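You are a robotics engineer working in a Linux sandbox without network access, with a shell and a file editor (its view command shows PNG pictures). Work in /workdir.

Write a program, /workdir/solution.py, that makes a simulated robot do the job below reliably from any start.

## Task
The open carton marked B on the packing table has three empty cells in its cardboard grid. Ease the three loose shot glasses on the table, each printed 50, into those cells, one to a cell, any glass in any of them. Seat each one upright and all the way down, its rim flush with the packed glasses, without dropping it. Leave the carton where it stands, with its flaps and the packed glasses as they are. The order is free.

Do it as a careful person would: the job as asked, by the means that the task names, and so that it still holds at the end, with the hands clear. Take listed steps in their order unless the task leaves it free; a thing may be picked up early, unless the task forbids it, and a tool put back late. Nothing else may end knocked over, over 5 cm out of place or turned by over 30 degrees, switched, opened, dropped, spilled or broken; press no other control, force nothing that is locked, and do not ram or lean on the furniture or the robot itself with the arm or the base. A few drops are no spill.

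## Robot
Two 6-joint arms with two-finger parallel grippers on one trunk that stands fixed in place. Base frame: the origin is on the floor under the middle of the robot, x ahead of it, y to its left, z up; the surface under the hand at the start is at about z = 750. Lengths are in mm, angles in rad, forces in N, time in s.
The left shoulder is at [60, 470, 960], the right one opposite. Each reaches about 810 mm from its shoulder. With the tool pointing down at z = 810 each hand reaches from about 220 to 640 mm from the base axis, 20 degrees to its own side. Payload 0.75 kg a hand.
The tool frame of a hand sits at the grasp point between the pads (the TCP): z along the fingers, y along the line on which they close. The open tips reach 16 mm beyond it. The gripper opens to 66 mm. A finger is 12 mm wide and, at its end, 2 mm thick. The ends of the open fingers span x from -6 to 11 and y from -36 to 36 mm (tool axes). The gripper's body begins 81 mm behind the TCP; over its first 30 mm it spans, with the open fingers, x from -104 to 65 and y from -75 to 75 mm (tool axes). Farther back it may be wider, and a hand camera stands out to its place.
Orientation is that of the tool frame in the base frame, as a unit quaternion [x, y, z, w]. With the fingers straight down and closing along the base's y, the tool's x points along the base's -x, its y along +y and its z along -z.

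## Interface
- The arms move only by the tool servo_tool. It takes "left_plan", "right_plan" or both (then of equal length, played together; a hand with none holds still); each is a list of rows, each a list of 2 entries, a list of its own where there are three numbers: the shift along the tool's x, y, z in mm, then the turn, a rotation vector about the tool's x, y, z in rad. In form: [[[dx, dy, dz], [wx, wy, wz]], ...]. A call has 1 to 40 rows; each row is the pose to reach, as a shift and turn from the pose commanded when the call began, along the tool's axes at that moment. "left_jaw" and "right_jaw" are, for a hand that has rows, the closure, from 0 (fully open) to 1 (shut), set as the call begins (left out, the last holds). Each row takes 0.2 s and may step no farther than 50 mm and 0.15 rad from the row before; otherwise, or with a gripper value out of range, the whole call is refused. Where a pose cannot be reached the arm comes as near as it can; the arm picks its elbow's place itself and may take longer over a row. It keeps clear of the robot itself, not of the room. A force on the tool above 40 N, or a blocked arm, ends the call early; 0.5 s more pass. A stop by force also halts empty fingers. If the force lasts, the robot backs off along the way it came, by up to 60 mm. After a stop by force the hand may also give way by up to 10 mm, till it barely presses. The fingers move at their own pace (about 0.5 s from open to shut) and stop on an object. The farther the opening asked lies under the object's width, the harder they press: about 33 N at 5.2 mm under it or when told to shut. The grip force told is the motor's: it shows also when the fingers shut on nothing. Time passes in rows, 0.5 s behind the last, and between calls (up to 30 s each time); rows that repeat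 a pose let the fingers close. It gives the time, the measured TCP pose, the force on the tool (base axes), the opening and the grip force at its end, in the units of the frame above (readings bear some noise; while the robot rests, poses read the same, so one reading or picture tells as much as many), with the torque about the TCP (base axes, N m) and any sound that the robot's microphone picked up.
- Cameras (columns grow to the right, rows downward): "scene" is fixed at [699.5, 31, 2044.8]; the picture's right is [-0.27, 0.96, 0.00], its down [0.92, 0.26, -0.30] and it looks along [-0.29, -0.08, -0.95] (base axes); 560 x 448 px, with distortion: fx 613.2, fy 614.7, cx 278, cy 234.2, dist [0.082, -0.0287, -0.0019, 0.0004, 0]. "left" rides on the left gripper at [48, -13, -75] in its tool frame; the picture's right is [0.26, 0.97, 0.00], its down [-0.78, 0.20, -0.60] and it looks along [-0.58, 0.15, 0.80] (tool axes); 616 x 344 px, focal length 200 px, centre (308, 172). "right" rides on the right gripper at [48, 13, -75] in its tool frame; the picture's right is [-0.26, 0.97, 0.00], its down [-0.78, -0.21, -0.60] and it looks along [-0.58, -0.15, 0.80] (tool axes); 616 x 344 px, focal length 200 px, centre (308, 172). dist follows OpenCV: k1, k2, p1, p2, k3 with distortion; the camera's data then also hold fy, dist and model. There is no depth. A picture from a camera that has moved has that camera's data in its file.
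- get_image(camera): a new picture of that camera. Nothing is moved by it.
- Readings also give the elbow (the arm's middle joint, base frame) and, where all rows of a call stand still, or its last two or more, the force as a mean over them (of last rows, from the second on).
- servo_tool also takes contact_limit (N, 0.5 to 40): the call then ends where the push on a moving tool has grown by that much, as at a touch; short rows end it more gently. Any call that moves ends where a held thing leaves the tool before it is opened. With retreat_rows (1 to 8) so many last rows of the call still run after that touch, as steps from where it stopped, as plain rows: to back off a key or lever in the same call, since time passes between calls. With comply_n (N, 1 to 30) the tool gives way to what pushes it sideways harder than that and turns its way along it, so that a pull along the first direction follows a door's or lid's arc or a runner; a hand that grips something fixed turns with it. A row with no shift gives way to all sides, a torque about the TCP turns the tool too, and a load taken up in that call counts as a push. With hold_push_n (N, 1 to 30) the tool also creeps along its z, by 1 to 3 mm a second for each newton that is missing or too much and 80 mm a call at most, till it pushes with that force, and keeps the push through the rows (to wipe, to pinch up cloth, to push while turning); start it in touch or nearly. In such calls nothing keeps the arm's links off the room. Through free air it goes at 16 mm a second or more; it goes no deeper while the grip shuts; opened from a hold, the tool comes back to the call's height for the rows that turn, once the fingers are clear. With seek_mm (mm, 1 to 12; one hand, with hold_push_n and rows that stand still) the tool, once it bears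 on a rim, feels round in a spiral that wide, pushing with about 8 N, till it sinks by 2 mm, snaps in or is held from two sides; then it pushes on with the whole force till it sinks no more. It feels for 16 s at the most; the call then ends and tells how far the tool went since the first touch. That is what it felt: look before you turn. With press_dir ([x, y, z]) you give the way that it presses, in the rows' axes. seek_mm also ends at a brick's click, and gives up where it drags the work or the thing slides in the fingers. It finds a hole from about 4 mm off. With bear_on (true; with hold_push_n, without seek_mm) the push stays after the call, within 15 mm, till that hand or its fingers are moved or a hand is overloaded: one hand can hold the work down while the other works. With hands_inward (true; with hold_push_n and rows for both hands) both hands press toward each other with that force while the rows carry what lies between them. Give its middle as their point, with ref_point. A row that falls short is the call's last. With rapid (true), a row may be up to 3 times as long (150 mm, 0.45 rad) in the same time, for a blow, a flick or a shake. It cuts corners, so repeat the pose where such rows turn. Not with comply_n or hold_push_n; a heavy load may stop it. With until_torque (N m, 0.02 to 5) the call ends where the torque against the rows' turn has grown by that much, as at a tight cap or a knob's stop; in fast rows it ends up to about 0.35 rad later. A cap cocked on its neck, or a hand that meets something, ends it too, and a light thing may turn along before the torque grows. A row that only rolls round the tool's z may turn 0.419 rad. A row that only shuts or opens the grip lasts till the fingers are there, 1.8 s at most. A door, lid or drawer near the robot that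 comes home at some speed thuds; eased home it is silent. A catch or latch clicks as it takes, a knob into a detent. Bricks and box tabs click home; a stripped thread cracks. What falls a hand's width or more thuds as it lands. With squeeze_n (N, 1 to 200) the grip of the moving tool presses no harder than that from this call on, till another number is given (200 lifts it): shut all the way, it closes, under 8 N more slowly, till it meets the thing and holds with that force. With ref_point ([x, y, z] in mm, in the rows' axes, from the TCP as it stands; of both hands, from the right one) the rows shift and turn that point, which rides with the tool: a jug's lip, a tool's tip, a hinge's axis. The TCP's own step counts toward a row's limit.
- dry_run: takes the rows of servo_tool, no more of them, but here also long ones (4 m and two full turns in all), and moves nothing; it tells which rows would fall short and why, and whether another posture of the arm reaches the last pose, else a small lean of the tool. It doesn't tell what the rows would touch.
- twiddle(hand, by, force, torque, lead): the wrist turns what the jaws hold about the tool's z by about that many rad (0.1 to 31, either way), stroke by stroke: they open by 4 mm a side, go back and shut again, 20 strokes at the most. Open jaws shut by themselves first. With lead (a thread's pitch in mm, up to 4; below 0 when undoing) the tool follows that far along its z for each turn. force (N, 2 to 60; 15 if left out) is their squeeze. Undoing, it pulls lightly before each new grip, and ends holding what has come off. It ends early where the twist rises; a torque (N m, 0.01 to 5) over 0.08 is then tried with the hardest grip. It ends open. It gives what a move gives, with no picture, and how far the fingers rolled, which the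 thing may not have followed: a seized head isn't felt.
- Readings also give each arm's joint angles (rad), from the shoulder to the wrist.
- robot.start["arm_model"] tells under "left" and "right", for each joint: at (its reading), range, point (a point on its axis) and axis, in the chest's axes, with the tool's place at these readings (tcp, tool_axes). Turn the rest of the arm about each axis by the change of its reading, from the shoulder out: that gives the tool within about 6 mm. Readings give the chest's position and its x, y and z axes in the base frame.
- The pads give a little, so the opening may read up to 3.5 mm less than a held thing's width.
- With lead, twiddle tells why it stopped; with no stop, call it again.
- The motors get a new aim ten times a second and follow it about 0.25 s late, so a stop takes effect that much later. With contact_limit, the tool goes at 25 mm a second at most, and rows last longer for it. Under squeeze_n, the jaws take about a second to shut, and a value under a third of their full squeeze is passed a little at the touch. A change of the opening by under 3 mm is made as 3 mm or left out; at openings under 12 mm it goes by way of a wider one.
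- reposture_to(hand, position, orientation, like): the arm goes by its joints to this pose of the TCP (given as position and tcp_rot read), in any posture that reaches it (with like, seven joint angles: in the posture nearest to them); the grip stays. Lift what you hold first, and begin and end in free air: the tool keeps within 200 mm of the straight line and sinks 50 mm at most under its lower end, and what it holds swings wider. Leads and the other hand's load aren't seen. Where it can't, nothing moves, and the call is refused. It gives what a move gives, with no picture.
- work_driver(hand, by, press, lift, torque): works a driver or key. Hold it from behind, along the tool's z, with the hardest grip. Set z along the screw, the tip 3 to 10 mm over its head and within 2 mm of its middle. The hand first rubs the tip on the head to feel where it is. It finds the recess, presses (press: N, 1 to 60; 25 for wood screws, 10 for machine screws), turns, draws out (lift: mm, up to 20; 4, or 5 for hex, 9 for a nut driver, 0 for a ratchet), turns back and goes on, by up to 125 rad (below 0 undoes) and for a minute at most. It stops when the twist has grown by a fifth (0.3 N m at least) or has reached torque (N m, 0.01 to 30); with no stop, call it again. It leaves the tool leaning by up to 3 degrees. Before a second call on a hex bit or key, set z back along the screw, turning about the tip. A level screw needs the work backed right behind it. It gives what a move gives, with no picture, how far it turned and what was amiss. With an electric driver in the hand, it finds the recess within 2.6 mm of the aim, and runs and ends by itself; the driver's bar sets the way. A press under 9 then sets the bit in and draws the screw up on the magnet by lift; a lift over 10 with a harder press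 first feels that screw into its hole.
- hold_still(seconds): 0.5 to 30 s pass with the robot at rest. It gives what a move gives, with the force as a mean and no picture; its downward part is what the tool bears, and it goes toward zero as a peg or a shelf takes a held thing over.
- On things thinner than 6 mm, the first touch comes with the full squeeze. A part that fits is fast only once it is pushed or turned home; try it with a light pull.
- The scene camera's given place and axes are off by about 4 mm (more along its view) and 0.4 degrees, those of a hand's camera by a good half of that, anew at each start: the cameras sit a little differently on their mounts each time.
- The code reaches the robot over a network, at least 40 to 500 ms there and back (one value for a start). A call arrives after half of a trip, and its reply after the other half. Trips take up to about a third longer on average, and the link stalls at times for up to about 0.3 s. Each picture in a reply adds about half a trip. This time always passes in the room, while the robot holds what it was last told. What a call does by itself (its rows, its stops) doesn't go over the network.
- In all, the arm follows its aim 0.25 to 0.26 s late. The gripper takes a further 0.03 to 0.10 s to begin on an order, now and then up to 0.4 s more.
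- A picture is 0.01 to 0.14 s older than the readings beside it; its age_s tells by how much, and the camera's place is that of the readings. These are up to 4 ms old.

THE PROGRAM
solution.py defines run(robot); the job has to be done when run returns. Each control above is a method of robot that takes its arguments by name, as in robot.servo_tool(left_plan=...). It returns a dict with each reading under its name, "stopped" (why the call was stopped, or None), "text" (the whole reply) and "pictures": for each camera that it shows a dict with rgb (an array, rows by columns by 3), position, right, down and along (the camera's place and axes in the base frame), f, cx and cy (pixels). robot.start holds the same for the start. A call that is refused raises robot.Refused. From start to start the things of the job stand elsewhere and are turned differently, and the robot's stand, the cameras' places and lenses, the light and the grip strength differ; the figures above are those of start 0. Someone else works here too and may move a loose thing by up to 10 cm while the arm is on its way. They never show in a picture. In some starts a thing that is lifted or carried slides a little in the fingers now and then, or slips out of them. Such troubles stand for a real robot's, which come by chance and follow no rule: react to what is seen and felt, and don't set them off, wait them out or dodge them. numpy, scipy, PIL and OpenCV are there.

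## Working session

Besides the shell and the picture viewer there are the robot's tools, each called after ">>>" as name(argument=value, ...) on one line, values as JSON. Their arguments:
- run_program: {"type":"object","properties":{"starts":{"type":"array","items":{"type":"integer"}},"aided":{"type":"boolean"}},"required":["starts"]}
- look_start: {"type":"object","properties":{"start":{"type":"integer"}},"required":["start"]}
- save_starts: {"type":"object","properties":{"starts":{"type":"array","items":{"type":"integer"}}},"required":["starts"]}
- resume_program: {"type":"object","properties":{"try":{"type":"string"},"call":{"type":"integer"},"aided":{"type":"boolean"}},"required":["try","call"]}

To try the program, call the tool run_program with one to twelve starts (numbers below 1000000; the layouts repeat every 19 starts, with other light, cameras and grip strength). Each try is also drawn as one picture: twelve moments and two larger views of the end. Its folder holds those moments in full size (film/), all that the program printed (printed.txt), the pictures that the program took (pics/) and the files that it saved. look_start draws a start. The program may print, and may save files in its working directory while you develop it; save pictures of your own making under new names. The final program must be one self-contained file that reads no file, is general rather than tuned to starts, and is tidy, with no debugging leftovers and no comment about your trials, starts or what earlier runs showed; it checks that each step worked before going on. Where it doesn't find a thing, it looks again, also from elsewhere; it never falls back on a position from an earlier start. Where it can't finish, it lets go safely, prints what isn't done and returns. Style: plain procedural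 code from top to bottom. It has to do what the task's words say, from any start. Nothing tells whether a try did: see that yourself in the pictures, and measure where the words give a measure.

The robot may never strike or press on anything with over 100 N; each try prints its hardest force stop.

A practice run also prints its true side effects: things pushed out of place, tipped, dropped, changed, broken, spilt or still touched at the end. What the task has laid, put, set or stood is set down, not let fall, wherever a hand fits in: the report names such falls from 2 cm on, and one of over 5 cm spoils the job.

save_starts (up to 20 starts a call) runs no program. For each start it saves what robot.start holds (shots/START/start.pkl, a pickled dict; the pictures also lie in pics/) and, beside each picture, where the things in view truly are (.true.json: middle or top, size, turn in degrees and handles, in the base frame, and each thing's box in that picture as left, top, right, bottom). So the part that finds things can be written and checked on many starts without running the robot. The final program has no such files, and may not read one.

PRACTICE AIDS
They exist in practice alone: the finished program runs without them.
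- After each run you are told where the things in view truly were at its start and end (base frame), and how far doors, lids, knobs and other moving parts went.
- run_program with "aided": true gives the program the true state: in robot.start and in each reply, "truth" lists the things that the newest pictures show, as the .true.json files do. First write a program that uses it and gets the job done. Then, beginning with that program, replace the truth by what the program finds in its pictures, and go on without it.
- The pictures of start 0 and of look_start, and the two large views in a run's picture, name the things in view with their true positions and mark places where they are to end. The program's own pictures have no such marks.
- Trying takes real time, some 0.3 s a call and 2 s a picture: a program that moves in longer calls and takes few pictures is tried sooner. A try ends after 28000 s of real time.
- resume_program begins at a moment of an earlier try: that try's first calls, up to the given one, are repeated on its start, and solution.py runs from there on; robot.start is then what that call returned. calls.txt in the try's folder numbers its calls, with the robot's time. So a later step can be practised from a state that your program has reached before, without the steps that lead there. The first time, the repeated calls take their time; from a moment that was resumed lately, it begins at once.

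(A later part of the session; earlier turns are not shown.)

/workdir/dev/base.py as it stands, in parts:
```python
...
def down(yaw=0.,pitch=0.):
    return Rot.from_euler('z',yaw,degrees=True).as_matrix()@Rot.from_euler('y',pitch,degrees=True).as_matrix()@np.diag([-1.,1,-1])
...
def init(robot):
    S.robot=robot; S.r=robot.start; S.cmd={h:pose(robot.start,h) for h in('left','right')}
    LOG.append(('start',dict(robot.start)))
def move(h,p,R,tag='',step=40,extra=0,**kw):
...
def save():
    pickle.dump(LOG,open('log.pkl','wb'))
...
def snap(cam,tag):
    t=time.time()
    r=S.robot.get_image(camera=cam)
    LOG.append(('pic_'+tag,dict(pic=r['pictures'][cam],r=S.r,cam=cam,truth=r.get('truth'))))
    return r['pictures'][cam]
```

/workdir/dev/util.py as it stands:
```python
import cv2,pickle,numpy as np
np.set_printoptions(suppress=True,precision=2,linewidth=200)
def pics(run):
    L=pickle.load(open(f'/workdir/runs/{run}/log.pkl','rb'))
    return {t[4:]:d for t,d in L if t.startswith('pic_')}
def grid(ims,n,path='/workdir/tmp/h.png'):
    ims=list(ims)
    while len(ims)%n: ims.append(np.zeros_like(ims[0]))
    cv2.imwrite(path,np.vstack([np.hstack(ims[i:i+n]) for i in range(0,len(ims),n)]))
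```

View /workdir/tmp/h.png

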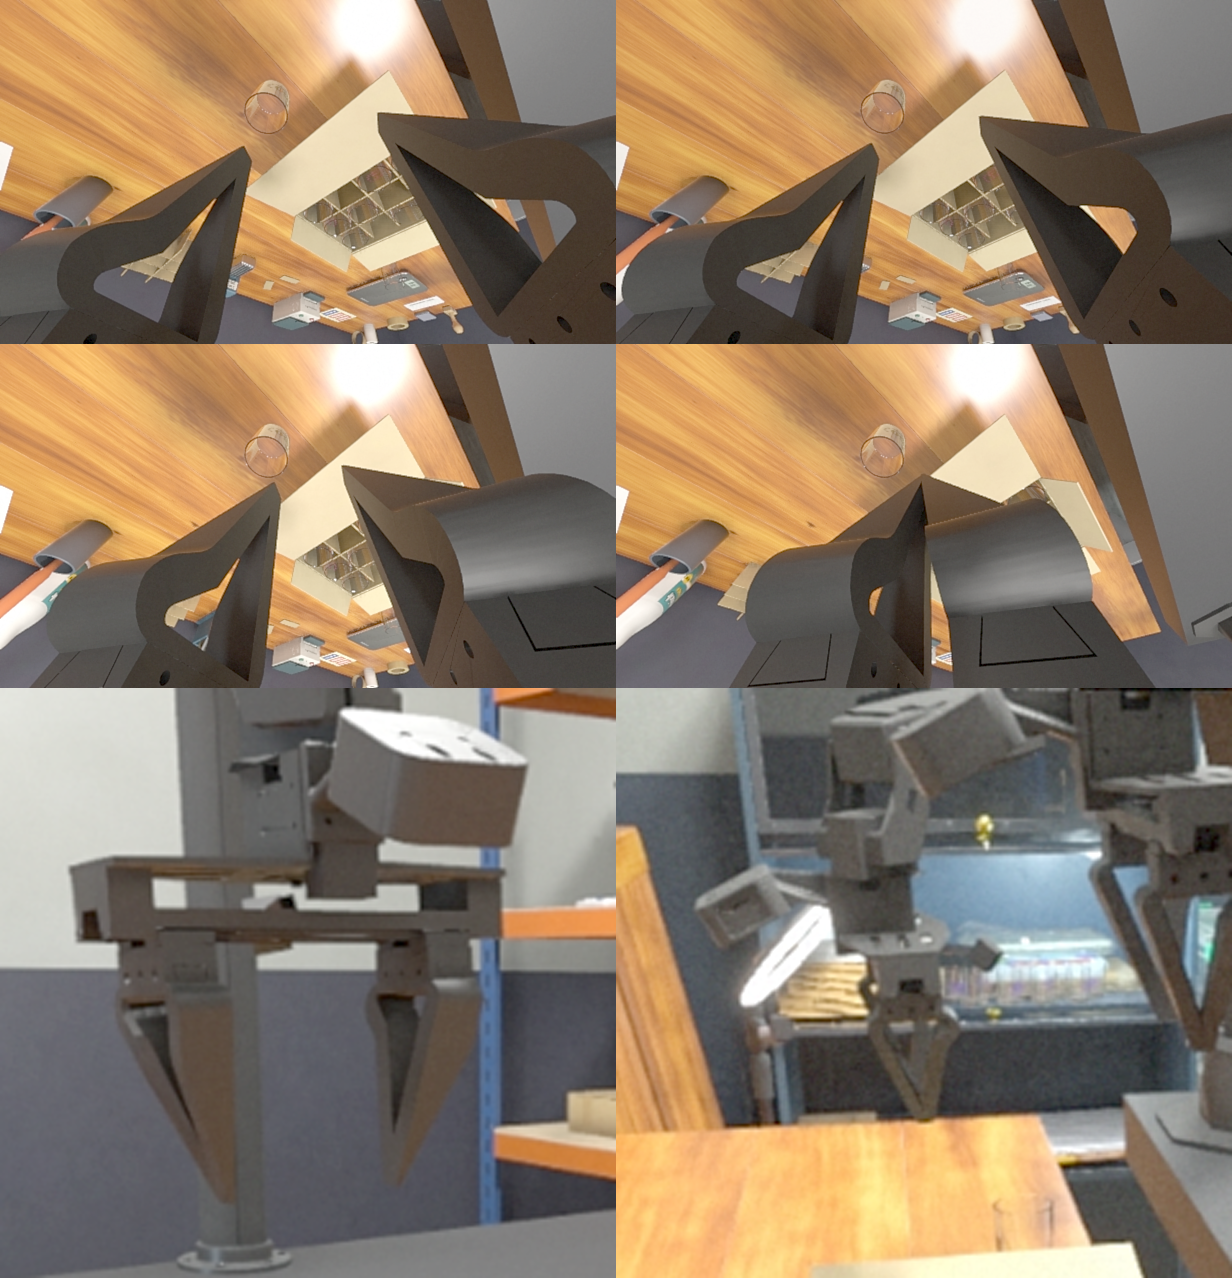

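```bash
cd /workdir/dev; cat > fing.py <<'EOF'
from util import *
from scipy.optimize import least_squares
from scipy.spatial.transform import Rotation as Rot
from scipy.ndimage import map_coordinates, gaussian_filter
# nominal mounts from the data
def mount(pic,r,h):
    Rt=Rot.from_quat(r[h+'_tcp_rot']).as_matrix(); pt=np.array(r[h+'_position'])
    return Rt.T@np.c_[pic['right'],pic['down'],pic['along']], Rt.T@(pic['position']-pt)
data=[]
M={'left':[],'right':[]}
for i in range(19):
    s=pickle.load(open(f'../shots/{i}/start.pkl','rb'))
    for h in M:
        M[h].append(np.c_[mount(s['pictures'][h],s,h)])
        data.append((f'{i}{h}',h,s[h+'_opening'],s['pictures'][h]['rgb']))
        if i<3: print(i,h,s['pictures'][h]['f'],s['pictures'][h]['cx'],s['pictures'][h].get('dist'))
print([pickle.load(open(f'../shots/{i}/start.pkl','rb'))['pictures']['left']['f'] for i in range(19)])
np.set_printoptions(precision=4)
for h in M: print(h,np.mean(M[h],0),np.std(M[h],0),sep='\n')
EOF
python3 fing.py; python3 -c "
from util import *
ims=[]
for i in [0,1,2,3]:
  for h in ['left','right']:
    a=cv2.imread(f'../shots/{i}/pics/000_{h}.png')[90:200,200:420]
    ims.append(cv2.resize((255*(a/255.)**0.55).astype(np.uint8),None,fx=3,fy=3,interpolation=cv2.INTER_CUBIC))
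grid(ims[:4],2)
"
```

```text
0 left 200.1 308.0 None
0 right 200.1 308.0 None
1 left 200.1 308.0 None
1 right 200.1 308.0 None
2 left 200.1 308.0 None
2 right 200.1 308.0 None
[200.1, 200.1, 200.1, 200.1, 200.1, 200.1, 200.1, 200.1, 200.1, 200.1, 200.1, 200.1, 200.1, 200.1, 200.1, 200.1, 200.1, 200.1, 200.1]
left
[[  0.2562  -0.776   -0.5763  47.6927]
 [  0.9666   0.2053   0.1532 -12.6771]
 [ -0.0006  -0.5964   0.8027 -75.2686]]
[[0.001  0.0008 0.001  0.1577]
 [0.0003 0.0011 0.001  0.1221]
 [0.0012 0.001  0.0007 0.2064]]
right
[[ -0.2559  -0.776   -0.5765  47.6461]
 [  0.9667  -0.2052  -0.1529  12.4761]
 [  0.0003  -0.5964   0.8026 -75.9012]]
[[0.0007 0.0008 0.0011 0.3599]
 [0.0002 0.0009 0.001  0.2069]
 [0.0012 0.001  0.0008 0.2252]]
```

View /workdir/tmp/h.png

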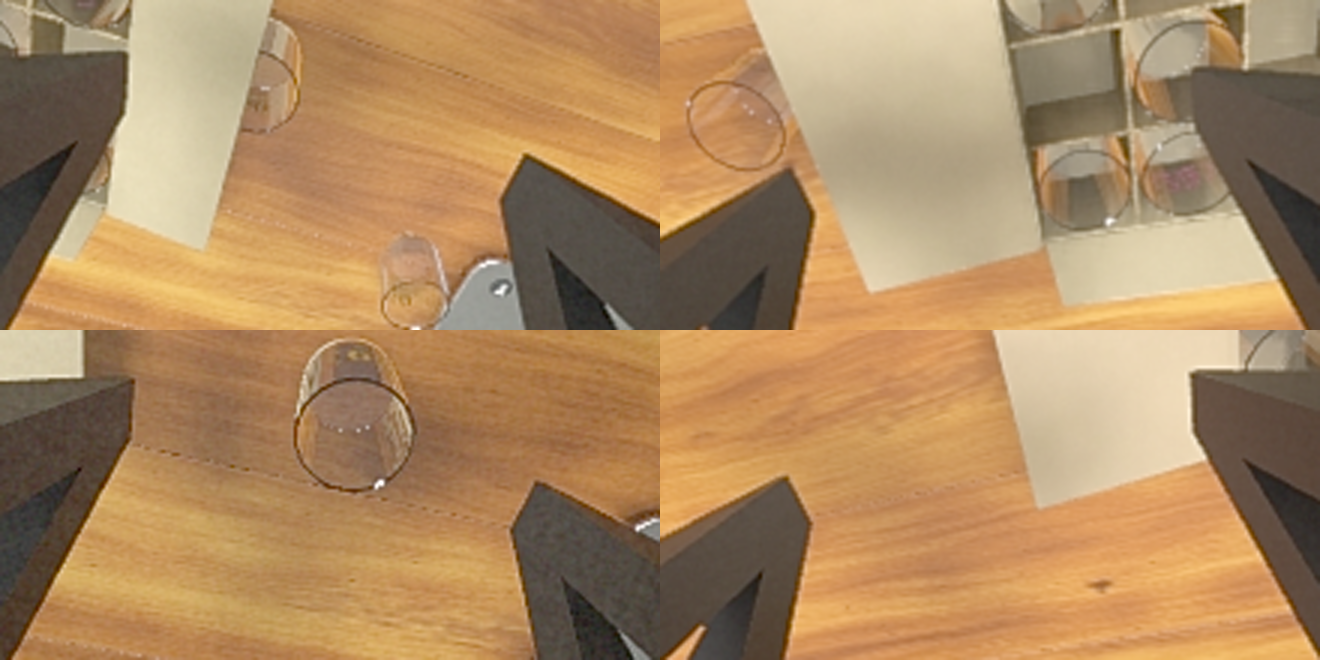

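```bash
cd /workdir/dev; cat > fing.py <<'EOF'
from util import *
from scipy.optimize import least_squares
from scipy.spatial.transform import Rotation as Rot
from scipy.ndimage import map_coordinates, gaussian_filter
def mnt(h):
    s=1 if h=='left' else -1
    R=np.array([[s*.256,-.776,-.5764],[.9667,s*.2052,s*.153],[0,-.5964,.8027]])
    u,_,v=np.linalg.svd(R); return u@v,np.array([47.7,-s*12.6,-75.5])
data=[]
for i in range(19):
    s=pickle.load(open(f'../shots/{i}/start.pkl','rb'))
    for h in ('left','right'):
        data.append((f'{i}{h}',h,66.,s['pictures'][h]['rgb']))
for i in (0,2,4):
    P=pics(f'004_start{i}')
    for h in ('left','right'):
        for j in ('0.0','0.2','0.5'):
            data.append((f'{i}{h}',h,P[h+'j'+j]['r'][h+'_opening'],P[h+'j'+j]['pic']['rgb']))
keys=sorted({d[0] for d in data})
imgs=[gaussian_filter(d[3][:,:,0].astype(float),0.5) for d in data]
def pts(m,g,s):
    A=[m[0],s*(g+m[1]),m[8]];B=[m[2],s*(g+m[3]),m[9]];C=[m[4],s*(g+m[5]),-15];D=[m[6],s*(g+m[7]),-15]
    return np.array([C,A,B,D])
def proj(P,h,o):
    R,p=mnt(h); R=Rot.from_rotvec(o[3:]).as_matrix()@R
    X=(P-p-o[:3])@R; return 200.1*X[:,:2]/X[:,2:]+[307.5,171.5]
m=np.array([7,1,-1,1,17,10,-12,1,16,16.]); off={k:np.zeros(6) for k in keys}
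def samples(m,g,s):
    V=pts(m,g,s); out=[]
    for k,n in enumerate((14,4,14)):
        t=np.linspace(0.08,.92,n) if k!=1 else np.linspace(.25,.75,n)
        out.append((V[k]+t[:,None]*(V[k+1]-V[k]),np.tile(V[k+1]-V[k],(n,1))))
    return np.vstack([o[0] for o in out]),np.vstack([o[1] for o in out])
for it,S in enumerate((12,8,4,2.5,2.5)):
    obs=[]
    for (k,h,op,_),im in zip(data,imgs):
        for s in(1,-1):
            P,T=samples(m,op/2,s); u=proj(P,h,off[k]); t=proj(P+T*.01,h,off[k])-u; t/=np.linalg.norm(t,axis=1)[:,None]
            n=np.c_[-t[:,1],t[:,0]]; cen=proj(pts(m,op/2,s).mean(0)[None],h,off[k])
            n*=np.sign(((u-cen)*n).sum(1))[:,None]
            ss=np.arange(-S-1,S+1.01,.25); q=u[:,None]+ss[None,:,None]*n[:,None]
            pr=map_coordinates(im,[q[...,1],q[...,0]],order=1)
            g=pr[:,8:]-pr[:,:-8]; j=g.argmax(1); w=(g.max(1)>25)*1.
            obs.append((k,h,op,s,u+ss[4:-4][j][:,None]*n,n,w))
    def res(x):
        mm=x[:10]; O=dict(zip(keys,x[10:].reshape(-1,6)))
        r=[((proj(samples(mm,op/2,s)[0],h,O[k])-u)*n).sum(1)*w/.3 for k,h,op,s,u,n,w in obs]
        return np.r_[np.concatenate(r),(x[10:].reshape(-1,6)/[1.5,1.5,1.5,.003,.003,.003]).ravel()]
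    from scipy.sparse import lil_matrix
    Sp=lil_matrix((len(obs)*32+6*len(keys),10+6*len(keys))); Sp[:len(obs)*32,:10]=1
    for i,o in enumerate(obs): j=10+6*keys.index(o[0]); Sp[i*32:i*32+32,j:j+6]=1
    for j in range(6*len(keys)): Sp[len(obs)*32+j,10+j]=1
    f=least_squares(res,np.r_[m,np.concatenate([off[k] for k in keys])],loss='soft_l1',jac_sparsity=Sp,x_scale='jac',max_nfev=30)
    m=f.x[:10]; off=dict(zip(keys,f.x[10:].reshape(-1,6))); print(m,np.median(abs(f.fun))*.3)
O=np.array([off[k] for k in keys]); print(O.mean(0),O.std(0)*[1,1,1,57,57,57])
for k in keys[:8]+['2left','2right','4left','4right']: print(k,off[k]*[1,1,1,57,57,57])
EOF
time python3 fing.py
```

```text
[  8.92   0.16  -1.08   0.04  15.33  15.08 -12.01   3.05  15.92  15.35] 0.1856099365475917
[  8.73   0.49  -1.03   0.03  15.12  14.73 -11.86   3.02  16.97  15.77] 0.1603751951355854
[  8.77   0.51  -0.95   0.02  15.1   14.75 -11.83   3.02  16.87  15.61] 0.18687985635960938
[  8.83   0.48  -0.88  -0.    15.1   14.75 -11.66   2.96  16.71  15.44] 0.20778639461101334
[  8.82   0.48  -0.87  -0.    15.13  14.69 -11.67   2.97  16.76  15.45] 0.21243436636352211
[-0.17 -0.05 -0.02 -0.   -0.    0.  ] [1.68 1.55 2.14 0.13 0.11 0.21]
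0left [-0.51  0.02 -0.41 -0.02 -0.26 -0.27]
0right [ 0.71 -1.29  1.65  0.07  0.17  0.11]
10left [ 0.49 -2.32 -2.71 -0.06  0.17 -0.02]
10right [ 1.14  1.28 -0.72 -0.09 -0.04  0.01]
11left [-2.93  0.78  3.37  0.05  0.03 -0.18]
11right [ 0.01  0.91 -1.11 -0.14 -0.08  0.44]
12left [-0.12 -0.57 -1.51  0.23  0.03 -0.16]
12right [ 1.69  2.85 -5.08  0.   -0.02  0.15]
2left [ 0.54 -0.37 -1.62  0.09  0.03 -0.11]
2right [-0.94  0.95 -0.51 -0.05 -0.13  0.12]
4left [ 1.63 -2.75  1.6  -0.03 -0.17 -0.24]
4right [-3.49  0.28  3.63 -0.29  0.01  0.25]
real	0m24.479s
user	0m24.073s
sys	0m0.284s
```

```bash
cd /workdir/dev; cat > vis0.py <<'EOF'
from util import *
from scipy.spatial.transform import Rotation as Rot
from scipy.optimize import least_squares
def rv(w): return Rot.from_rotvec(w).as_matrix()
def mnt(h):
    s=1 if h=='left' else -1
    R=np.array([[s*.256,-.776,-.5764],[.9667,s*.2052,s*.153],[0,-.5964,.8027]])
    u,_,v=np.linalg.svd(R); return u@v,np.array([47.7,-s*12.6,-75.5])
F=200.1; C=np.array([307.5,171.5])
def proj(P,R,p):
    X=(P-p)@R; z=np.maximum(X[...,2:],1); return F*X[...,:2]/z+C, z[...,0]
def fmask(h,op):
    R,p=mnt(h); m=np.ones((344,616),np.uint8)
    for s in (1,-1):
        g=op/2
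        V=np.array([[x,s*(g+y),z] for x,y,z in [(9,0,17),(9,1,17),(-1,0,16),(15.5,15,-15),(15.5,2,-15),(-12,3,-15),(-12,15,-15),(24,30,-40),(24,4,-40),(-22,4,-45),(-22,30,-45),(22,40,-60),(-22,5,-70),(10,5,-70)]])
        u,_=proj(V,R,p); cv2.fillConvexPoly(m,cv2.convexHull(np.clip(u,-3000,3000).astype(np.int32)),0)
    return cv2.erode(m,np.ones((11,11),np.uint8))
CELLS=np.array([[x,y] for x in(-82.5,-27.5,27.5,82.5) for y in(-55,0,55)])
def model(full,rr=24.85,zr=814.8,zd=809):
    P=[];T=[];K=[]
    for x in(-55,0,55):
        for y in np.arange(-78,79,3.):
            if abs(abs(y)-27.5)>3: P.append([x,y,zd]);T.append([0,1,0]);K.append(-1)
    for y in(-27.5,27.5):
        for x in np.arange(-105,106,3.):
            if min(abs(x),abs(abs(x)-55))>3: P.append([x,y,zd]);T.append([1,0,0]);K.append(-1)
    for k in full:
        for a in np.arange(40)*np.pi/20:
            P.append([CELLS[k,0]+rr*np.cos(a),CELLS[k,1]+rr*np.sin(a),zr]);T.append([-np.sin(a),np.cos(a),0]);K.append(k)
    return np.array(P),np.array(T,float),np.array(K)
def ridge(img,mask,R,p,P,T,sign,width,S):
    u,z=proj(P,R,p); t=proj(P+.1*T,R,p)[0]-u; t/=np.linalg.norm(t,axis=1)[:,None]+1e-9
    n=np.c_[-t[:,1],t[:,0]]
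    ui=np.clip(np.round(u).astype(int),0,[615,343])
    ok=(u>3).all(1)&(u<[612,340]).all(1)&(mask[ui[:,1],ui[:,0]]>0)&(z>20)
    w=np.clip(.5*width*F/z+1.1,1.6,4)
    ss=np.arange(-S,S+.01,.5)
    def samp(o):
        q=(u[:,None]+(ss[None]+o[:,None])[...,None]*n[:,None]).astype(np.float32)
        return sum(cv2.remap(img,(q+d*t[:,None]).astype(np.float32),None,cv2.INTER_LINEAR,borderMode=cv2.BORDER_REPLICATE) for d in(-1.2,0,1.2))/3*sign[:,None]
    c,l,r=samp(0*w),samp(-w),samp(w)
    return u,n,ok,ss,np.minimum(c-l,c-r),c-(l+r)/2
def fit(img,mask,R,p,mod,sched=(6,4,3,2,1.5,1.2),draw=None):
    P,T,K=mod; sign=np.where(K<0,1,-1.); width=np.where(K<0,2,1.3)
    for sg in sched:
        u,n,ok,ss,a,b=ridge(img,mask,R,p,P,T,sign,width,np.ceil(2*sg)+1)
        sc=np.sqrt(np.clip(a,0,None))*np.exp(-.5*(ss/sg/1.5)**2); j=np.clip(sc.argmax(1),2,len(ss)-3); i=np.arange(len(j))
        j=j+np.stack([a[i,j-1],a[i,j],a[i,j+1]]).argmax(0)-1
        den=b[i,j-1]-2*b[i,j]+b[i,j+1]; d=ss[j]+.5*np.clip(.5*(b[i,j-1]-b[i,j+1])/np.minimum(den,-1e-6),-1,1)
        w=np.clip(a[i,j]/.2,0,1)*ok
        X=(P-p); Xc=X@R
        g=F/Xc[:,2:]*np.c_[n,-(n*Xc[:,:2]).sum(1)/Xc[:,2]]@R.T
        J=np.c_[-g,-np.cross(X,g)]
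        x=np.zeros(6)
        for _ in range(5):
            e=d-J@x; ww=w/(1+(e/(.45*sg))**2)
            H=J.T@(J*ww[:,None]); x=np.linalg.solve(H+np.diag([.01]*3+[300]*3),J.T@(ww*d))
        p=p+x[:3]; R=rv(x[3:])@R
    e=d-J@x; good=(w>.3)&(abs(e)<.8)
    if draw is not None:
        uu=proj(P,R,p)[0]
        for a_,o,g_ in zip(uu,ok,good):
            if o: cv2.circle(draw,tuple(((a_+.5)*2-.5).round().astype(int)),1,(0,255,0) if g_ else (0,0,255),-1)
    return R,p,good.sum(),ok.sum(),np.sqrt(np.mean(e[good]**2)) if good.any() else 9,dict(e=e,good=good,ok=ok,K=K,H=H,J=J,w=w)
def prep(rgb): return cv2.GaussianBlur(np.log(rgb.astype(np.float32)@np.float32([.5,.4,.1])+12),(0,0),.5)
FULL=[0,1,2,3,5,7,9,10,11]
def solve(d,c,draw=None):
    pic=d['pic']; h=d['cam']; img=prep(pic['rgb']); mask=fmask(h,d['r'][h+'_opening'])
    R=Rot.from_matrix(np.c_[pic['right'],pic['down'],pic['along']]).as_matrix(); p=pic['position']-[c[0],c[1],0]
    mod=model(FULL); best=None
    for a in np.radians([-4,-2,0,2,4]):
      for b in np.radians([-4,-2,0,2,4]):
        o=fit(img,mask,rv([a,b,0])@R,p,mod,(6,5,4,3,2))
        if best is None or o[2]>best[2]: best=o
    return R,p,fit(img,mask,best[0],best[1],mod,(2,1.5,1.2,1.2),draw)
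if __name__=='__main__':
    out={}; ims=[]
    for s,c in((0,(369.8,-69)),(2,(370.1,17)),(4,(388.7,-50))):
        for k,d in pics(f'004_start{s}').items():
            if 'j' in k: continue
            im=cv2.resize(d['pic']['rgb'][:,:,::-1],None,fx=2,fy=2)
            R0,p0,(R,p,g,n,rms,x)=solve(d,c,im); h=d['cam']
            Rm,pm=mnt(h); dt=(p-R@Rm.T@pm)-(p0-R0@Rm.T@pm)
            print(s,k,g,n,round(rms,2),'drot',np.degrees(Rot.from_matrix(R@R0.T).as_rotvec()),'dcam',p-p0,'dtcp',dt)
            out[s,k]=(R0,p0,R,p,g,n,d['r'],c)
            if s==2 and k in('right0','right3','right4','left6'): ims.append(im[:500,200:1000])
    grid(ims,2); pickle.dump(out,open('fits.pkl','wb'))
EOF
time python3 vis0.py
```

```text
0 right0 269 347 0.31 drot [-0.02  1.35  2.86] dcam [ 3.25 -5.98 -2.17] dtcp [ 1.79 -5.09 -2.6 ]
0 right1 454 602 0.28 drot [-0.77  1.48  2.87] dcam [ 5.63 -6.92 -6.45] dtcp [ 3.83 -7.04 -6.87]
0 right2 400 531 0.34 drot [-0.47  0.56  2.99] dcam [ 1.84 -6.61 -3.14] dtcp [ 1.51 -5.83 -3.34]
0 right3 332 473 0.35 drot [-1.59  0.5   2.87] dcam [ 2.86 -5.58 -3.2 ] dtcp [ 2.74 -5.18 -3.33]
0 right4 175 313 0.35 drot [-2.    0.38  2.71] dcam [ 5.3  -3.69 -1.75] dtcp [ 3.51 -4.09 -3.02]
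0 right5 212 341 0.38 drot [-1.45  0.46  2.84] dcam [ 4.43 -4.9  -2.42] dtcp [ 2.52 -4.61 -3.44]
0 right6 243 429 0.36 drot [-2.02  0.39  2.83] dcam [ 5.61 -4.4  -2.02] dtcp [ 3.72 -4.69 -3.33]
0 right7 264 376 0.38 drot [-1.63  0.63  2.9 ] dcam [ 0.64 -3.28 -3.77] dtcp [ 1.9  -4.07 -2.9 ]
0 right8 365 506 0.36 drot [-1.75  0.47  2.8 ] dcam [ 0.22 -2.77 -4.6 ] dtcp [ 1.55 -3.71 -3.62]
0 right9 128 168 0.42 drot [0.26 1.57 3.03] dcam [ 2.02 -7.73 -3.53] dtcp [ 2.02 -6.01 -4.43]
0 right10 178 206 0.37 drot [-0.91  1.38  3.15] dcam [ 4.15 -6.95 -3.14] dtcp [ 2.86 -5.45 -4.17]
0 right11 49 97 0.28 drot [-1.45  0.68  2.92] dcam [ 4.74 -3.65 -0.04] dtcp [ 1.92 -3.59 -1.45]
0 right12 216 393 0.25 drot [-1.64  0.66  2.86] dcam [ 5.01 -2.65 -0.91] dtcp [ 2.26 -2.95 -2.41]
0 left0 250 311 0.29 drot [ 0.61 -2.73  4.14] dcam [-2.48 -5.34 -6.41] dtcp [ 0.64 -3.   -5.33]
0 left1 258 326 0.29 drot [ 0.23 -2.61  4.38] dcam [-2.93 -4.9  -6.98] dtcp [-0.02 -3.07 -6.04]
0 left2 166 204 0.29 drot [ 0.54 -2.85  3.63] dcam [-1.95 -5.56 -4.34] dtcp [ 1.26 -3.21 -2.98]
0 left3 130 163 0.37 drot [-0.5  -2.63  3.07] dcam [-2.04 -6.08 -0.8 ] dtcp [ 0.6  -4.27  1.18]
0 left4 0 0 9 drot [-4. -4. -0.] dcam [0. 0. 0.] dtcp [ 5.33 -5.33 -0.93]
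0 left5 72 92 0.3 drot [-1.87 -3.42  3.37] dcam [-3.62 -1.   -1.99] dtcp [-1.59 -2.01 -1.9 ]
0 left6 20 20 0.18 drot [ 0.83 -3.65  2.71] dcam [-1.95 -6.88 -3.33] dtcp [ 0.58 -4.71 -1.18]
0 left7 138 215 0.33 drot [-1.06 -2.91  2.94] dcam [-5.1  -5.92 -3.08] dtcp [-0.12 -5.15 -0.52]
0 left8 16 59 0.33 drot [-13.67   1.36   6.11] dcam [-34.81  29.14 -31.23] dtcp [-33.44  15.52 -25.14]
0 left9 213 298 0.34 drot [-1.32 -2.73  3.43] dcam [-4.86 -6.29 -2.88] dtcp [ 0.14 -5.38 -0.24]
0 left10 16 123 0.23 drot [-1.09 -1.55  2.2 ] dcam [-19.77  23.15  54.29] dtcp [-18.23  23.47  55.28]
0 left11 8 29 0.44 drot [-4.11  1.57  4.69] dcam [-17.75 -21.87   1.46] dtcp [-16.8  -24.46   3.16]
0 left12 178 293 0.23 drot [-32.48   3.74 -14.46] dcam [ 146.57  128.89 -237.46] dtcp [ 127.99   86.88 -206.59]
2 right0 273 317 0.31 drot [-1.97 -1.15  0.75] dcam [-0.33  1.6  -5.1 ] dtcp [ 1.61 -1.15 -4.22]
2 right1 323 390 0.3 drot [-1.65 -0.42  0.1 ] dcam [ 3.44  0.62 -7.39] dtcp [ 4.1  -1.84 -6.89]
2 right2 226 276 0.35 drot [-2.08 -1.34  0.94] dcam [ 0.55  1.71 -5.05] dtcp [ 2.79 -0.95 -3.9 ]
2 right3 163 226 0.34 drot [-2.55 -0.62  1.26] dcam [ 3.86  1.32 -1.79] dtcp [ 5.   -1.01 -0.63]
2 right4 273 398 0.36 drot [-2.01 -1.4   0.97] dcam [ 0.98  2.   -2.37] dtcp [ 2.39  0.1  -2.17]
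2 right5 84 125 0.38 drot [-1.3  -0.93  1.59] dcam [ 1.81 -0.89 -3.39] dtcp [ 2.39 -1.47 -3.26]
2 right6 255 336 0.35 drot [-1.61 -1.01  1.79] dcam [ 2.34 -0.82 -1.84] dtcp [ 2.9  -1.59 -1.77]
2 right7 86 123 0.37 drot [-0.64 -0.42  1.76] dcam [ 3.56 -5.16 -3.88] dtcp [ 5.44 -5.23 -3.21]
2 right8 169 247 0.35 drot [-0.7  -0.57  1.01] dcam [ 3.2  -4.01 -3.71] dtcp [ 4.7  -4.47 -2.93]
2 right9 10 10 0.23 drot [-3.22 -1.7   0.89] dcam [-6.55  0.17  2.93] dtcp [-3.65 -3.59  6.22]
2 right10 85 104 0.32 drot [-0.63 -0.66  1.75] dcam [ 3.69 -5.4  -9.52] dtcp [ 4.92 -4.78 -8.84]
2 right11 24 35 0.27 drot [-1.8   0.66  1.35] dcam [ 7.78  2.25 -2.57] dtcp [ 6.09  0.68 -4.08]
2 right12 234 369 0.28 drot [-2.11 -0.62  1.23] dcam [1.41 0.41 0.18] dtcp [ 1.5  -1.67 -0.71]
2 left0 250 357 0.26 drot [-2.27  1.08  2.79] dcam [1.97 4.42 1.  ] dtcp [-0.2   1.86  0.22]
2 left1 340 486 0.31 drot [-2.22  1.86  2.04] dcam [6.09 8.55 0.69] dtcp [ 2.84  5.8  -0.33]
2 left2 308 410 0.33 drot [-1.74  1.5   3.06] dcam [2.78 2.09 3.64] dtcp [-0.22  0.74  2.6 ]
2 left3 262 340 0.31 drot [-1.9   1.47  3.64] dcam [0.96 0.42 3.74] dtcp [-1.91  0.76  2.11]
2 left4 45 46 0.29 drot [-2.29 -0.04  3.16] dcam [-0.55  3.74  3.02] dtcp [-2.78  2.04  1.38]
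2 left5 289 425 0.35 drot [-1.71  1.61  3.33] dcam [4.02 1.83 4.54] dtcp [-0.58  0.89  2.64]
2 left6 134 215 0.4 drot [-1.11  1.45  4.  ] dcam [3.98 0.4  4.57] dtcp [-1.05  0.43  3.16]
2 left7 271 450 0.34 drot [-1.9   1.72  3.79] dcam [-0.46  1.44  3.73] dtcp [-1.28  1.63  3.23]
2 left8 165 260 0.36 drot [-2.76  0.99  4.09] dcam [-2.44  2.37  0.84] dtcp [-2.09  1.68  1.25]
2 left9 304 413 0.38 drot [-2.19  1.64  3.35] dcam [-0.45  2.08  2.37] dtcp [-1.16  1.71  2.09]
2 left10 164 214 0.35 drot [-2.76  1.14  3.57] dcam [2.01 1.22 1.5 ] dtcp [-0.3   0.38 -0.01]
2 left11 14 134 0.36 drot [-10.71  -1.43  -0.68] dcam [-21.1   40.3   -8.86] dtcp [-19.84  26.62  -0.01]
2 left12 168 361 0.2 drot [-2.09  1.07  3.86] dcam [-4.1  -1.63  3.57] dtcp [-3.15 -2.05  4.2 ]
4 right0 245 290 0.3 drot [-3.22 -1.77 -1.7 ] dcam [  0.54   3.39 -10.41] dtcp [ 2.77 -2.09 -8.94]
4 right1 387 474 0.29 drot [-2.75 -0.46 -2.61] dcam [  8.36   5.05 -11.44] dtcp [  8.4   -0.   -10.58]
4 right2 284 354 0.32 drot [-2.88 -1.84 -1.39] dcam [  2.86   4.24 -10.03] dtcp [ 5.19 -0.66 -8.37]
4 right3 250 315 0.34 drot [-1.92 -2.5  -0.89] dcam [ 2.81  3.61 -8.35] dtcp [ 5.83  0.36 -5.74]
4 right4 289 397 0.33 drot [-1.92 -2.26 -1.24] dcam [ 0.54  7.21 -6.69] dtcp [ 4.    3.73 -5.71]
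4 right5 159 226 0.38 drot [-1.65 -1.64 -0.47] dcam [ 1.96  4.55 -6.98] dtcp [ 4.34  2.01 -6.4 ]
4 right6 301 432 0.38 drot [-1.62 -1.72 -0.2 ] dcam [ 2.27  4.99 -5.6 ] dtcp [ 4.62  2.71 -4.94]
4 right7 133 226 0.36 drot [-2.23 -2.18 -0.41] dcam [ 2.75  1.04 -7.28] dtcp [ 5.22 -2.   -4.55]
4 right8 305 415 0.36 drot [-2.34 -2.38 -1.15] dcam [ 2.43  2.15 -7.92] dtcp [ 4.63 -1.42 -5.02]
4 right9 35 35 0.24 drot [-2.62 -2.13  1.01] dcam [ 1.73 -1.08 -6.53] dtcp [ 5.27 -4.01 -3.53]
4 right10 123 149 0.37 drot [-2.   -1.45 -0.52] dcam [ 4.99  1.67 -9.83] dtcp [ 6.76 -1.38 -8.12]
4 right11 34 205 0.33 drot [  5.9  -12.63  13.86] dcam [ -13.94 -142.64    4.8 ] dtcp [  -9.39 -126.42   17.63]
4 right12 239 360 0.3 drot [-2.58 -1.07 -0.7 ] dcam [ 2.67  4.03 -3.86] dtcp [ 4.51  0.17 -4.7 ]
4 left0 246 306 0.28 drot [ 2.78 -0.37  2.35] dcam [ 1.51 -4.48 -4.62] dtcp [ 1.45  0.54 -3.76]
4 left1 254 315 0.26 drot [ 2.68 -0.54  2.55] dcam [ 0.02 -4.07 -5.37] dtcp [ 0.23  0.91 -4.54]
4 left2 169 206 0.29 drot [ 2.69 -0.13  1.94] dcam [ 2.76 -3.95 -3.43] dtcp [ 2.45  0.96 -2.67]
4 left3 124 151 0.34 drot [ 2.09 -0.61  1.7 ] dcam [ 2.03 -2.77 -2.38] dtcp [ 2.4   1.39 -1.33]
4 left4 0 0 9 drot [-4. -4.  0.] dcam [0. 0. 0.] dtcp [ 5.32 -5.32 -0.53]
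4 left5 62 74 0.41 drot [ 1.8  -2.45  2.84] dcam [-1.11 -3.59 -6.48] dtcp [-0.02  0.12 -3.96]
4 left6 22 22 0.13 drot [ 1.59 -0.44  0.7 ] dcam [ 4.79  1.02 -4.04] dtcp [ 4.83  3.4  -2.63]
4 left7 123 197 0.34 drot [ 1.73 -1.08  1.76] dcam [-2.78 -1.31 -2.86] dtcp [-0.68  2.32 -2.71]
4 left8 11 25 0.16 drot [ 1.85 -0.98  2.19] dcam [-5.03 -2.01 -2.93] dtcp [-2.87  2.11 -2.92]
4 left9 196 277 0.35 drot [ 1.59 -0.89  2.22] dcam [-2.25 -1.6  -3.19] dtcp [-0.15  2.23 -3.16]
4 left10 17 26 0.27 drot [ 1.26 -0.42  1.67] dcam [-3.61  9.42  0.72] dtcp [-3.44 12.48  1.36]
4 left11 11 34 0.42 drot [-5.32  3.93  2.61] dcam [-19.6    4.19  -6.05] dtcp [-22.74  -0.87  -4.86]
4 left12 121 266 0.27 drot [1.86 0.76 1.63] dcam [-0.11  5.56  3.96] dtcp [-0.1   9.02  2.34]
real	0m44.728s
user	0m44.389s
sys	0m0.161s
```

View /workdir/tmp/h.png

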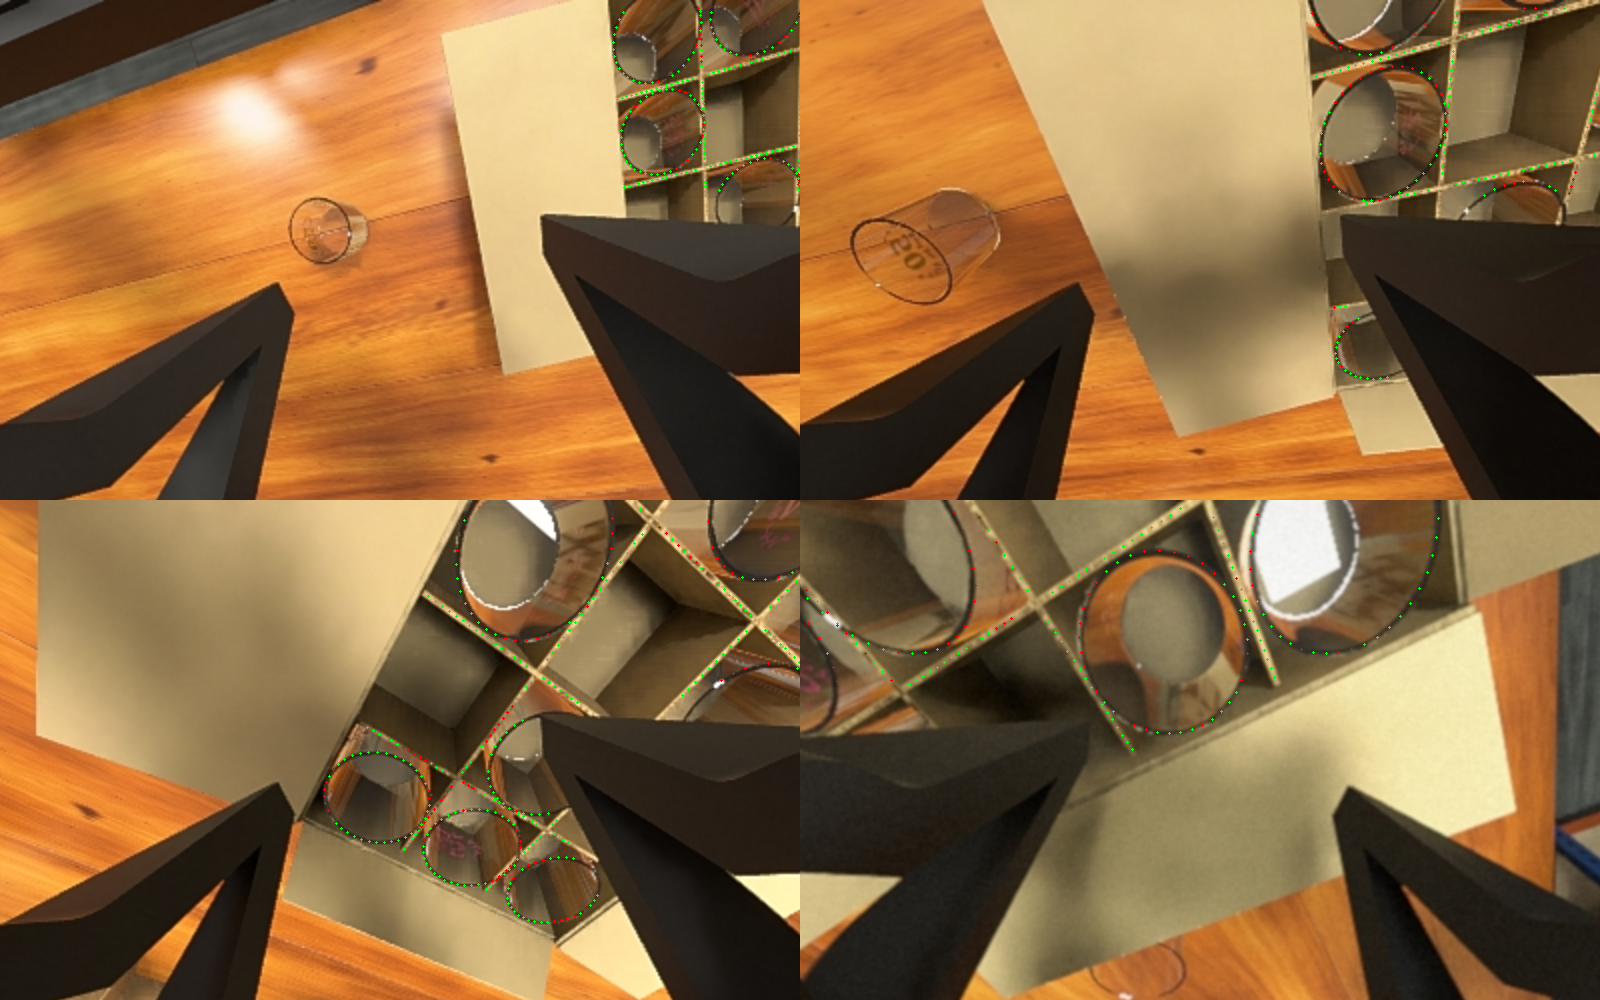

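```bash
cd /workdir/dev; cat > kin.py <<'EOF'
import numpy as np
from scipy.spatial.transform import Rotation as Rot
SIDE={'left':-1,'right':1}
UP,FORE,HAND,BEND=305.8,300.,199.8,0.1961
def ry(a): return Rot.from_rotvec([0,a,0]).as_matrix()
def rz(a): return Rot.from_rotvec([0,0,a]).as_matrix()
def fk(h,q):
    s=SIDE[h]; A=rz(s*q[0]); B=A@ry(q[1]+q[2]); R=B@rz(s*q[3])@ry(q[4])@rz(s*q[5])
    return np.array([60,-s*470,960.])+UP*(A@ry(q[1]+BEND))[:,2]+FORE*B[:,2]+HAND*R[:,2],R
def ik(h,p,R):
    s=SIDE[h]; w=p-HAND*R[:,2]-[60,-s*470,960]; d=np.linalg.norm(w)
    c=(d*d-UP*UP-FORE*FORE)/(2*UP*FORE)
    if abs(c)>1: return None
    b=np.arccos(c); phi=np.arctan2(w[1],w[0])
    u=np.arccos(w[2]/d)-np.arctan2(FORE*np.sin(b),UP+FORE*c)
    M=(rz(phi)@ry(u+b)).T@R
    return np.array([s*phi,u-BEND,b+BEND,s*np.arctan2(M[1,2],M[0,2]),np.arccos(M[2,2]),s*np.arctan2(M[2,1],-M[2,0])])
def lean(head,tilt):
    return rz(np.radians(head))@ry(-np.radians(tilt))@np.diag([-1.,1,-1])
def joints(r,h): return np.delete(np.array(r[h+'_joint angles'],float),2)
EOF
cat > e3.py <<'EOF'
import io, contextlib
def run(robot):
    init(robot)
    c=[t for t in robot.start['truth'] if t['name']=='carton B'][0]['top']
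    cx,cy=c[:2]; rng=np.random.default_rng(int(cx+cy))
    with contextlib.redirect_stdout(io.StringIO()):
      for h,o,s in (('right','left',-1),('left','right',1)):
        move(o,[300,-s*330,1030],down(),'away')
        k=0
        def tilt(p):
            for t in range(0,40,2):
                q=ik(h,np.array(p,float),lean(-s*45,t))
                if q is not None and q[2]>1.0: return t
        p=np.array([cx-27.5,cy,900.]); R=lean(-s*45,tilt(p))
        move(h,p+[0,s*100,60],R,'pre')
        move(h,p,R,f'{h}{k}'); snap(h,f'{h}{k}'); k+=1
        q0=ik(h,p,R)
        for j in range(6):
            for d in (0.04,0.02,0,-0.04,-0.02,0):
                q=q0.copy(); q[j]+=d*(0.6 if j<3 else 1.5)
                move(h,*fk(h,q),f'{h}{k}_{j}'); snap(h,f'{h}{k}_{j}'); k+=1
        for i in range(8):
            p=np.array([cx+rng.uniform(-50,40),cy+s*rng.uniform(0,200),rng.uniform(900,990)]); 
            R=lean(-s*(45 if abs(p[1]-cy)<60 else rng.uniform(50,90)),tilt(p)+rng.uniform(0,10))
            move(h,p,R,f'{h}{k}'); snap(h,f'{h}{k}'); k+=1
        move(h,[300,s*330,1030],down(),'away')
    save()
EOF
cd ..; cat dev/base.py dev/kin.py dev/e3.py > solution.py
```

```text
(no output)
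```

>>> run_program(starts=[7,12], aided=true)

```text
start 7: the program ran to its end; ended at 131 s after 186 calls; force stops 0; side effects: none; picture: runs/005_start7/film.png
truly, at the start (base frame, mm): glass middle [351.0, 208.0, 781.0], turned 87.0 degrees; carton B top [380.0, 0.0, 753.0], turned 180.0 degrees; glass middle [359.0, -335.0, 781.0], turned 174.0 degrees; glass middle [463.0, 264.0, 781.0], turned -1.0 degrees; carton b wide flap middle [380.0, -133.0, 829.0], turned to 170.0 degrees (shut 0.0, open 170.0); carton b near dust flap middle [258.0, 0.0, 834.0], turned to 125.0 degrees (shut 0.0, open 125.0); glass middle [352.0, -55.0, 784.0], turned -173.0 degrees; glass middle [297.0, -55.0, 784.0], turned -18.0 degrees; divider middle [380.0, 0.0, 781.0], turned 180.0 degrees; glass middle [297.0, 0.0, 784.0], turned -144.0 degrees; carton b far dust flap middle [498.0, 0.0, 836.0], turned to 112.0 degrees (shut 0.0, open 125.0); carton middle [380.0, 0.0, 784.0], turned 180.0 degrees; glass middle [407.0, 0.0, 784.0], turned -118.0 degrees; glass middle [462.0, -55.0, 784.0], turned -33.0 degrees; carton b narrow flap middle [380.0, 116.0, 826.0], turned to 170.0 degrees (shut 0.0, open 170.0); glass middle [353.0, 55.0, 784.0], turned 37.0 degrees
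truly, at the end (base frame, mm): glass middle [351.0, 208.0, 781.0], turned 87.0 degrees; carton B top [380.0, 0.0, 753.0], turned 180.0 degrees; glass middle [359.0, -335.0, 781.0], turned 174.0 degrees; glass middle [463.0, 264.0, 781.0], turned -1.0 degrees; carton b wide flap middle [380.0, -133.0, 829.0], turned to 170.0 degrees (shut 0.0, open 170.0); carton b narrow flap middle [380.0, 116.0, 826.0], turned to 170.0 degrees (shut 0.0, open 170.0); parcel scale tare button middle [544.0, 415.0, 769.0], slid to -0.0 (shut 0.0, open 2.0); glass middle [298.0, 55.0, 784.0], turned 120.0 degrees; glass middle [297.0, -55.0, 784.0], turned -18.0 degrees; glass middle [353.0, 55.0, 784.0], turned 37.0 degrees; glass middle [352.0, -55.0, 784.0], turned -173.0 degrees; carton b near dust flap middle [258.0, 0.0, 834.0], turned to 125.0 degrees (shut 0.0, open 125.0); glass middle [463.0, 55.0, 784.0], turned 33.0 degrees; glass middle [462.0, -55.0, 784.0], turned -33.0 degrees; glass middle [297.0, 0.0, 784.0], turned -144.0 degrees; divider middle [380.0, 0.0, 781.0], turned 180.0 degrees
truly, parts that move: carton b wide flap turns from 0 (shut) to 170 (open) degrees: 170 at the start, 170 to 170 on the way, 170 at the end; carton b near dust flap turns from 0 (shut) to 125 (open) degrees: 125 at the start, 125 to 125 on the way, 125 at the end; carton b far dust flap turns from 0 (shut) to 125 (open) degrees: 112 at the start, 112 to 112 on the way, 112 at the end; carton b narrow flap turns from 0 (shut) to 170 (open) degrees: 170 at the start, 170 to 170 on the way, 170 at the end; parcel scale tare button slides from 0 (shut) to 2 (open) mm: -0 at the start, -0 to -0 on the way, -0 at the end

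start 12: the program ran to its end; ended at 157 s after 186 calls; force stops 0; side effects: none; picture: runs/005_start12/film.png
truly, at the start (base frame, mm): glass middle [328.0, 83.0, 781.0], turned -92.0 degrees; carton B top [320.0, -128.0, 753.0], turned -180.0 degrees; glass middle [315.0, -413.0, 781.0], turned -180.0 degrees; glass middle [328.0, 257.0, 781.0], turned 175.0 degrees; carton b narrow flap middle [320.0, -12.0, 826.0], turned to 170.0 degrees (shut 0.0, open 170.0); carton b wide flap middle [320.0, -261.0, 829.0], turned to 170.0 degrees (shut 0.0, open 170.0); carton b near dust flap middle [198.0, -128.0, 834.0], turned to 125.0 degrees (shut 0.0, open 125.0); glass middle [292.0, -73.0, 784.0], turned 37.0 degrees; glass middle [237.0, -73.0, 784.0], turned 120.0 degrees; carton b far dust flap middle [438.0, -128.0, 836.0], turned to 112.0 degrees (shut 0.0, open 125.0); glass middle [402.0, -183.0, 784.0], turned -33.0 degrees; glass middle [402.0, -73.0, 784.0], turned 33.0 degrees; polishing swab middle [700.0, -473.0, 836.0], turned 180.0 degrees; divider middle [320.0, -128.0, 781.0], turned 180.0 degrees; glass middle [237.0, -128.0, 784.0], turned -144.0 degrees; glass middle [347.0, -128.0, 784.0], turned -118.0 degrees
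truly, at the end (base frame, mm): glass middle [328.0, 83.0, 781.0], turned -92.0 degrees; carton B top [320.0, -128.0, 753.0], turned -180.0 degrees; glass middle [315.0, -413.0, 781.0], turned -180.0 degrees; glass middle [328.0, 257.0, 781.0], turned 175.0 degrees; carton b wide flap middle [320.0, -261.0, 829.0], turned to 170.0 degrees (shut 0.0, open 170.0); glass middle [292.0, -183.0, 784.0], turned -173.0 degrees; glass middle [237.0, -183.0, 784.0], turned -18.0 degrees; carton b near dust flap middle [198.0, -128.0, 834.0], turned to 125.0 degrees (shut 0.0, open 125.0); glass middle [402.0, -183.0, 784.0], turned -33.0 degrees; carton b far dust flap middle [438.0, -128.0, 836.0], turned to 112.0 degrees (shut 0.0, open 125.0); divider middle [320.0, -128.0, 781.0], turned 180.0 degrees; glass middle [347.0, -128.0, 784.0], turned -118.0 degrees; glass middle [237.0, -128.0, 784.0], turned -144.0 degrees; carton middle [320.0, -128.0, 784.0], turned -180.0 degrees; glass middle [402.0, -128.0, 784.0], turned 96.0 degrees; glass middle [292.0, -73.0, 784.0], turned 37.0 degrees
truly, parts that move: carton b narrow flap turns from 0 (shut) to 170 (open) degrees: 170 at the start, 170 to 170 on the way, 170 at the end; carton b wide flap turns from 0 (shut) to 170 (open) degrees: 170 at the start, 170 to 170 on the way, 170 at the end; carton b near dust flap turns from 0 (shut) to 125 (open) degrees: 125 at the start, 125 to 125 on the way, 125 at the end; carton b far dust flap turns from 0 (shut) to 125 (open) degrees: 112 at the start, 112 to 112 on the way, 112 at the end
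```

```bash
cd /workdir/dev; cat > an3.py <<'EOF'
from vis0 import *
from kin import *
np.set_printoptions(precision=1)
out=[]
for s,c in((7,(380,0)),(12,(319.7,-128))):
    P=pics(f'005_start{s}'); last={}
    for k,d in P.items():
        h=d['cam']; r=d['r']; pic=d['pic']
        qc=ik(h,*r['cmd']); qj=joints(r,h)
        R0=Rot.from_matrix(np.c_[pic['right'],pic['down'],pic['along']]).as_matrix(); Rm,pm=mnt(h)
        Rt=R0@Rm.T; pt=pic['position']-Rt@pm
        qp=ik(h,pt,Rt); qt=ik(h,np.array(r[h+'_position']),Rot.from_quat(r[h+'_tcp_rot']).as_matrix())
        if h in last and '_' in k:
            img=prep(pic['rgb']); o=fit(img,fmask(h,66),last[h][0]@R0,pic['position']-[*c,0]+last[h][1],model(FULL),(6,5,4,3,2,1.5,1.2,1.2))
        else: o=solve(d,c)[2]
        R,p=o[:2]; last[h]=(R@R0.T,p-pic['position']+[*c,0])
        Rv=R@Rm.T; qv=ik(h,p+[*c,0]-Rv@pm,Rv)
        out.append((s,h,k,qc,qj,qt,qp,R,p+[*c,0],o[2],o[3],o[5]['H']))
        if s==12 and h=='left' : print(k,'cmd-tcp',(qc-qt)*1e3,'j-tcp',(qj-qt)*1e3,'pic-tcp',(qp-qt)*1e3,'true-pic',(qv-qp)*1e3,o[2])
pickle.dump(out,open('fits3.pkl','wb'))
EOF
python3 an3.py | tr -s ' '
```

```text
Traceback (most recent call last):
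  File "/workdir/dev/an3.py", line 9, in <module>
    qc=ik(h,*r['cmd']); qj=joints(r,h)
             ~^^^^^^^
KeyError: 'cmd'
```

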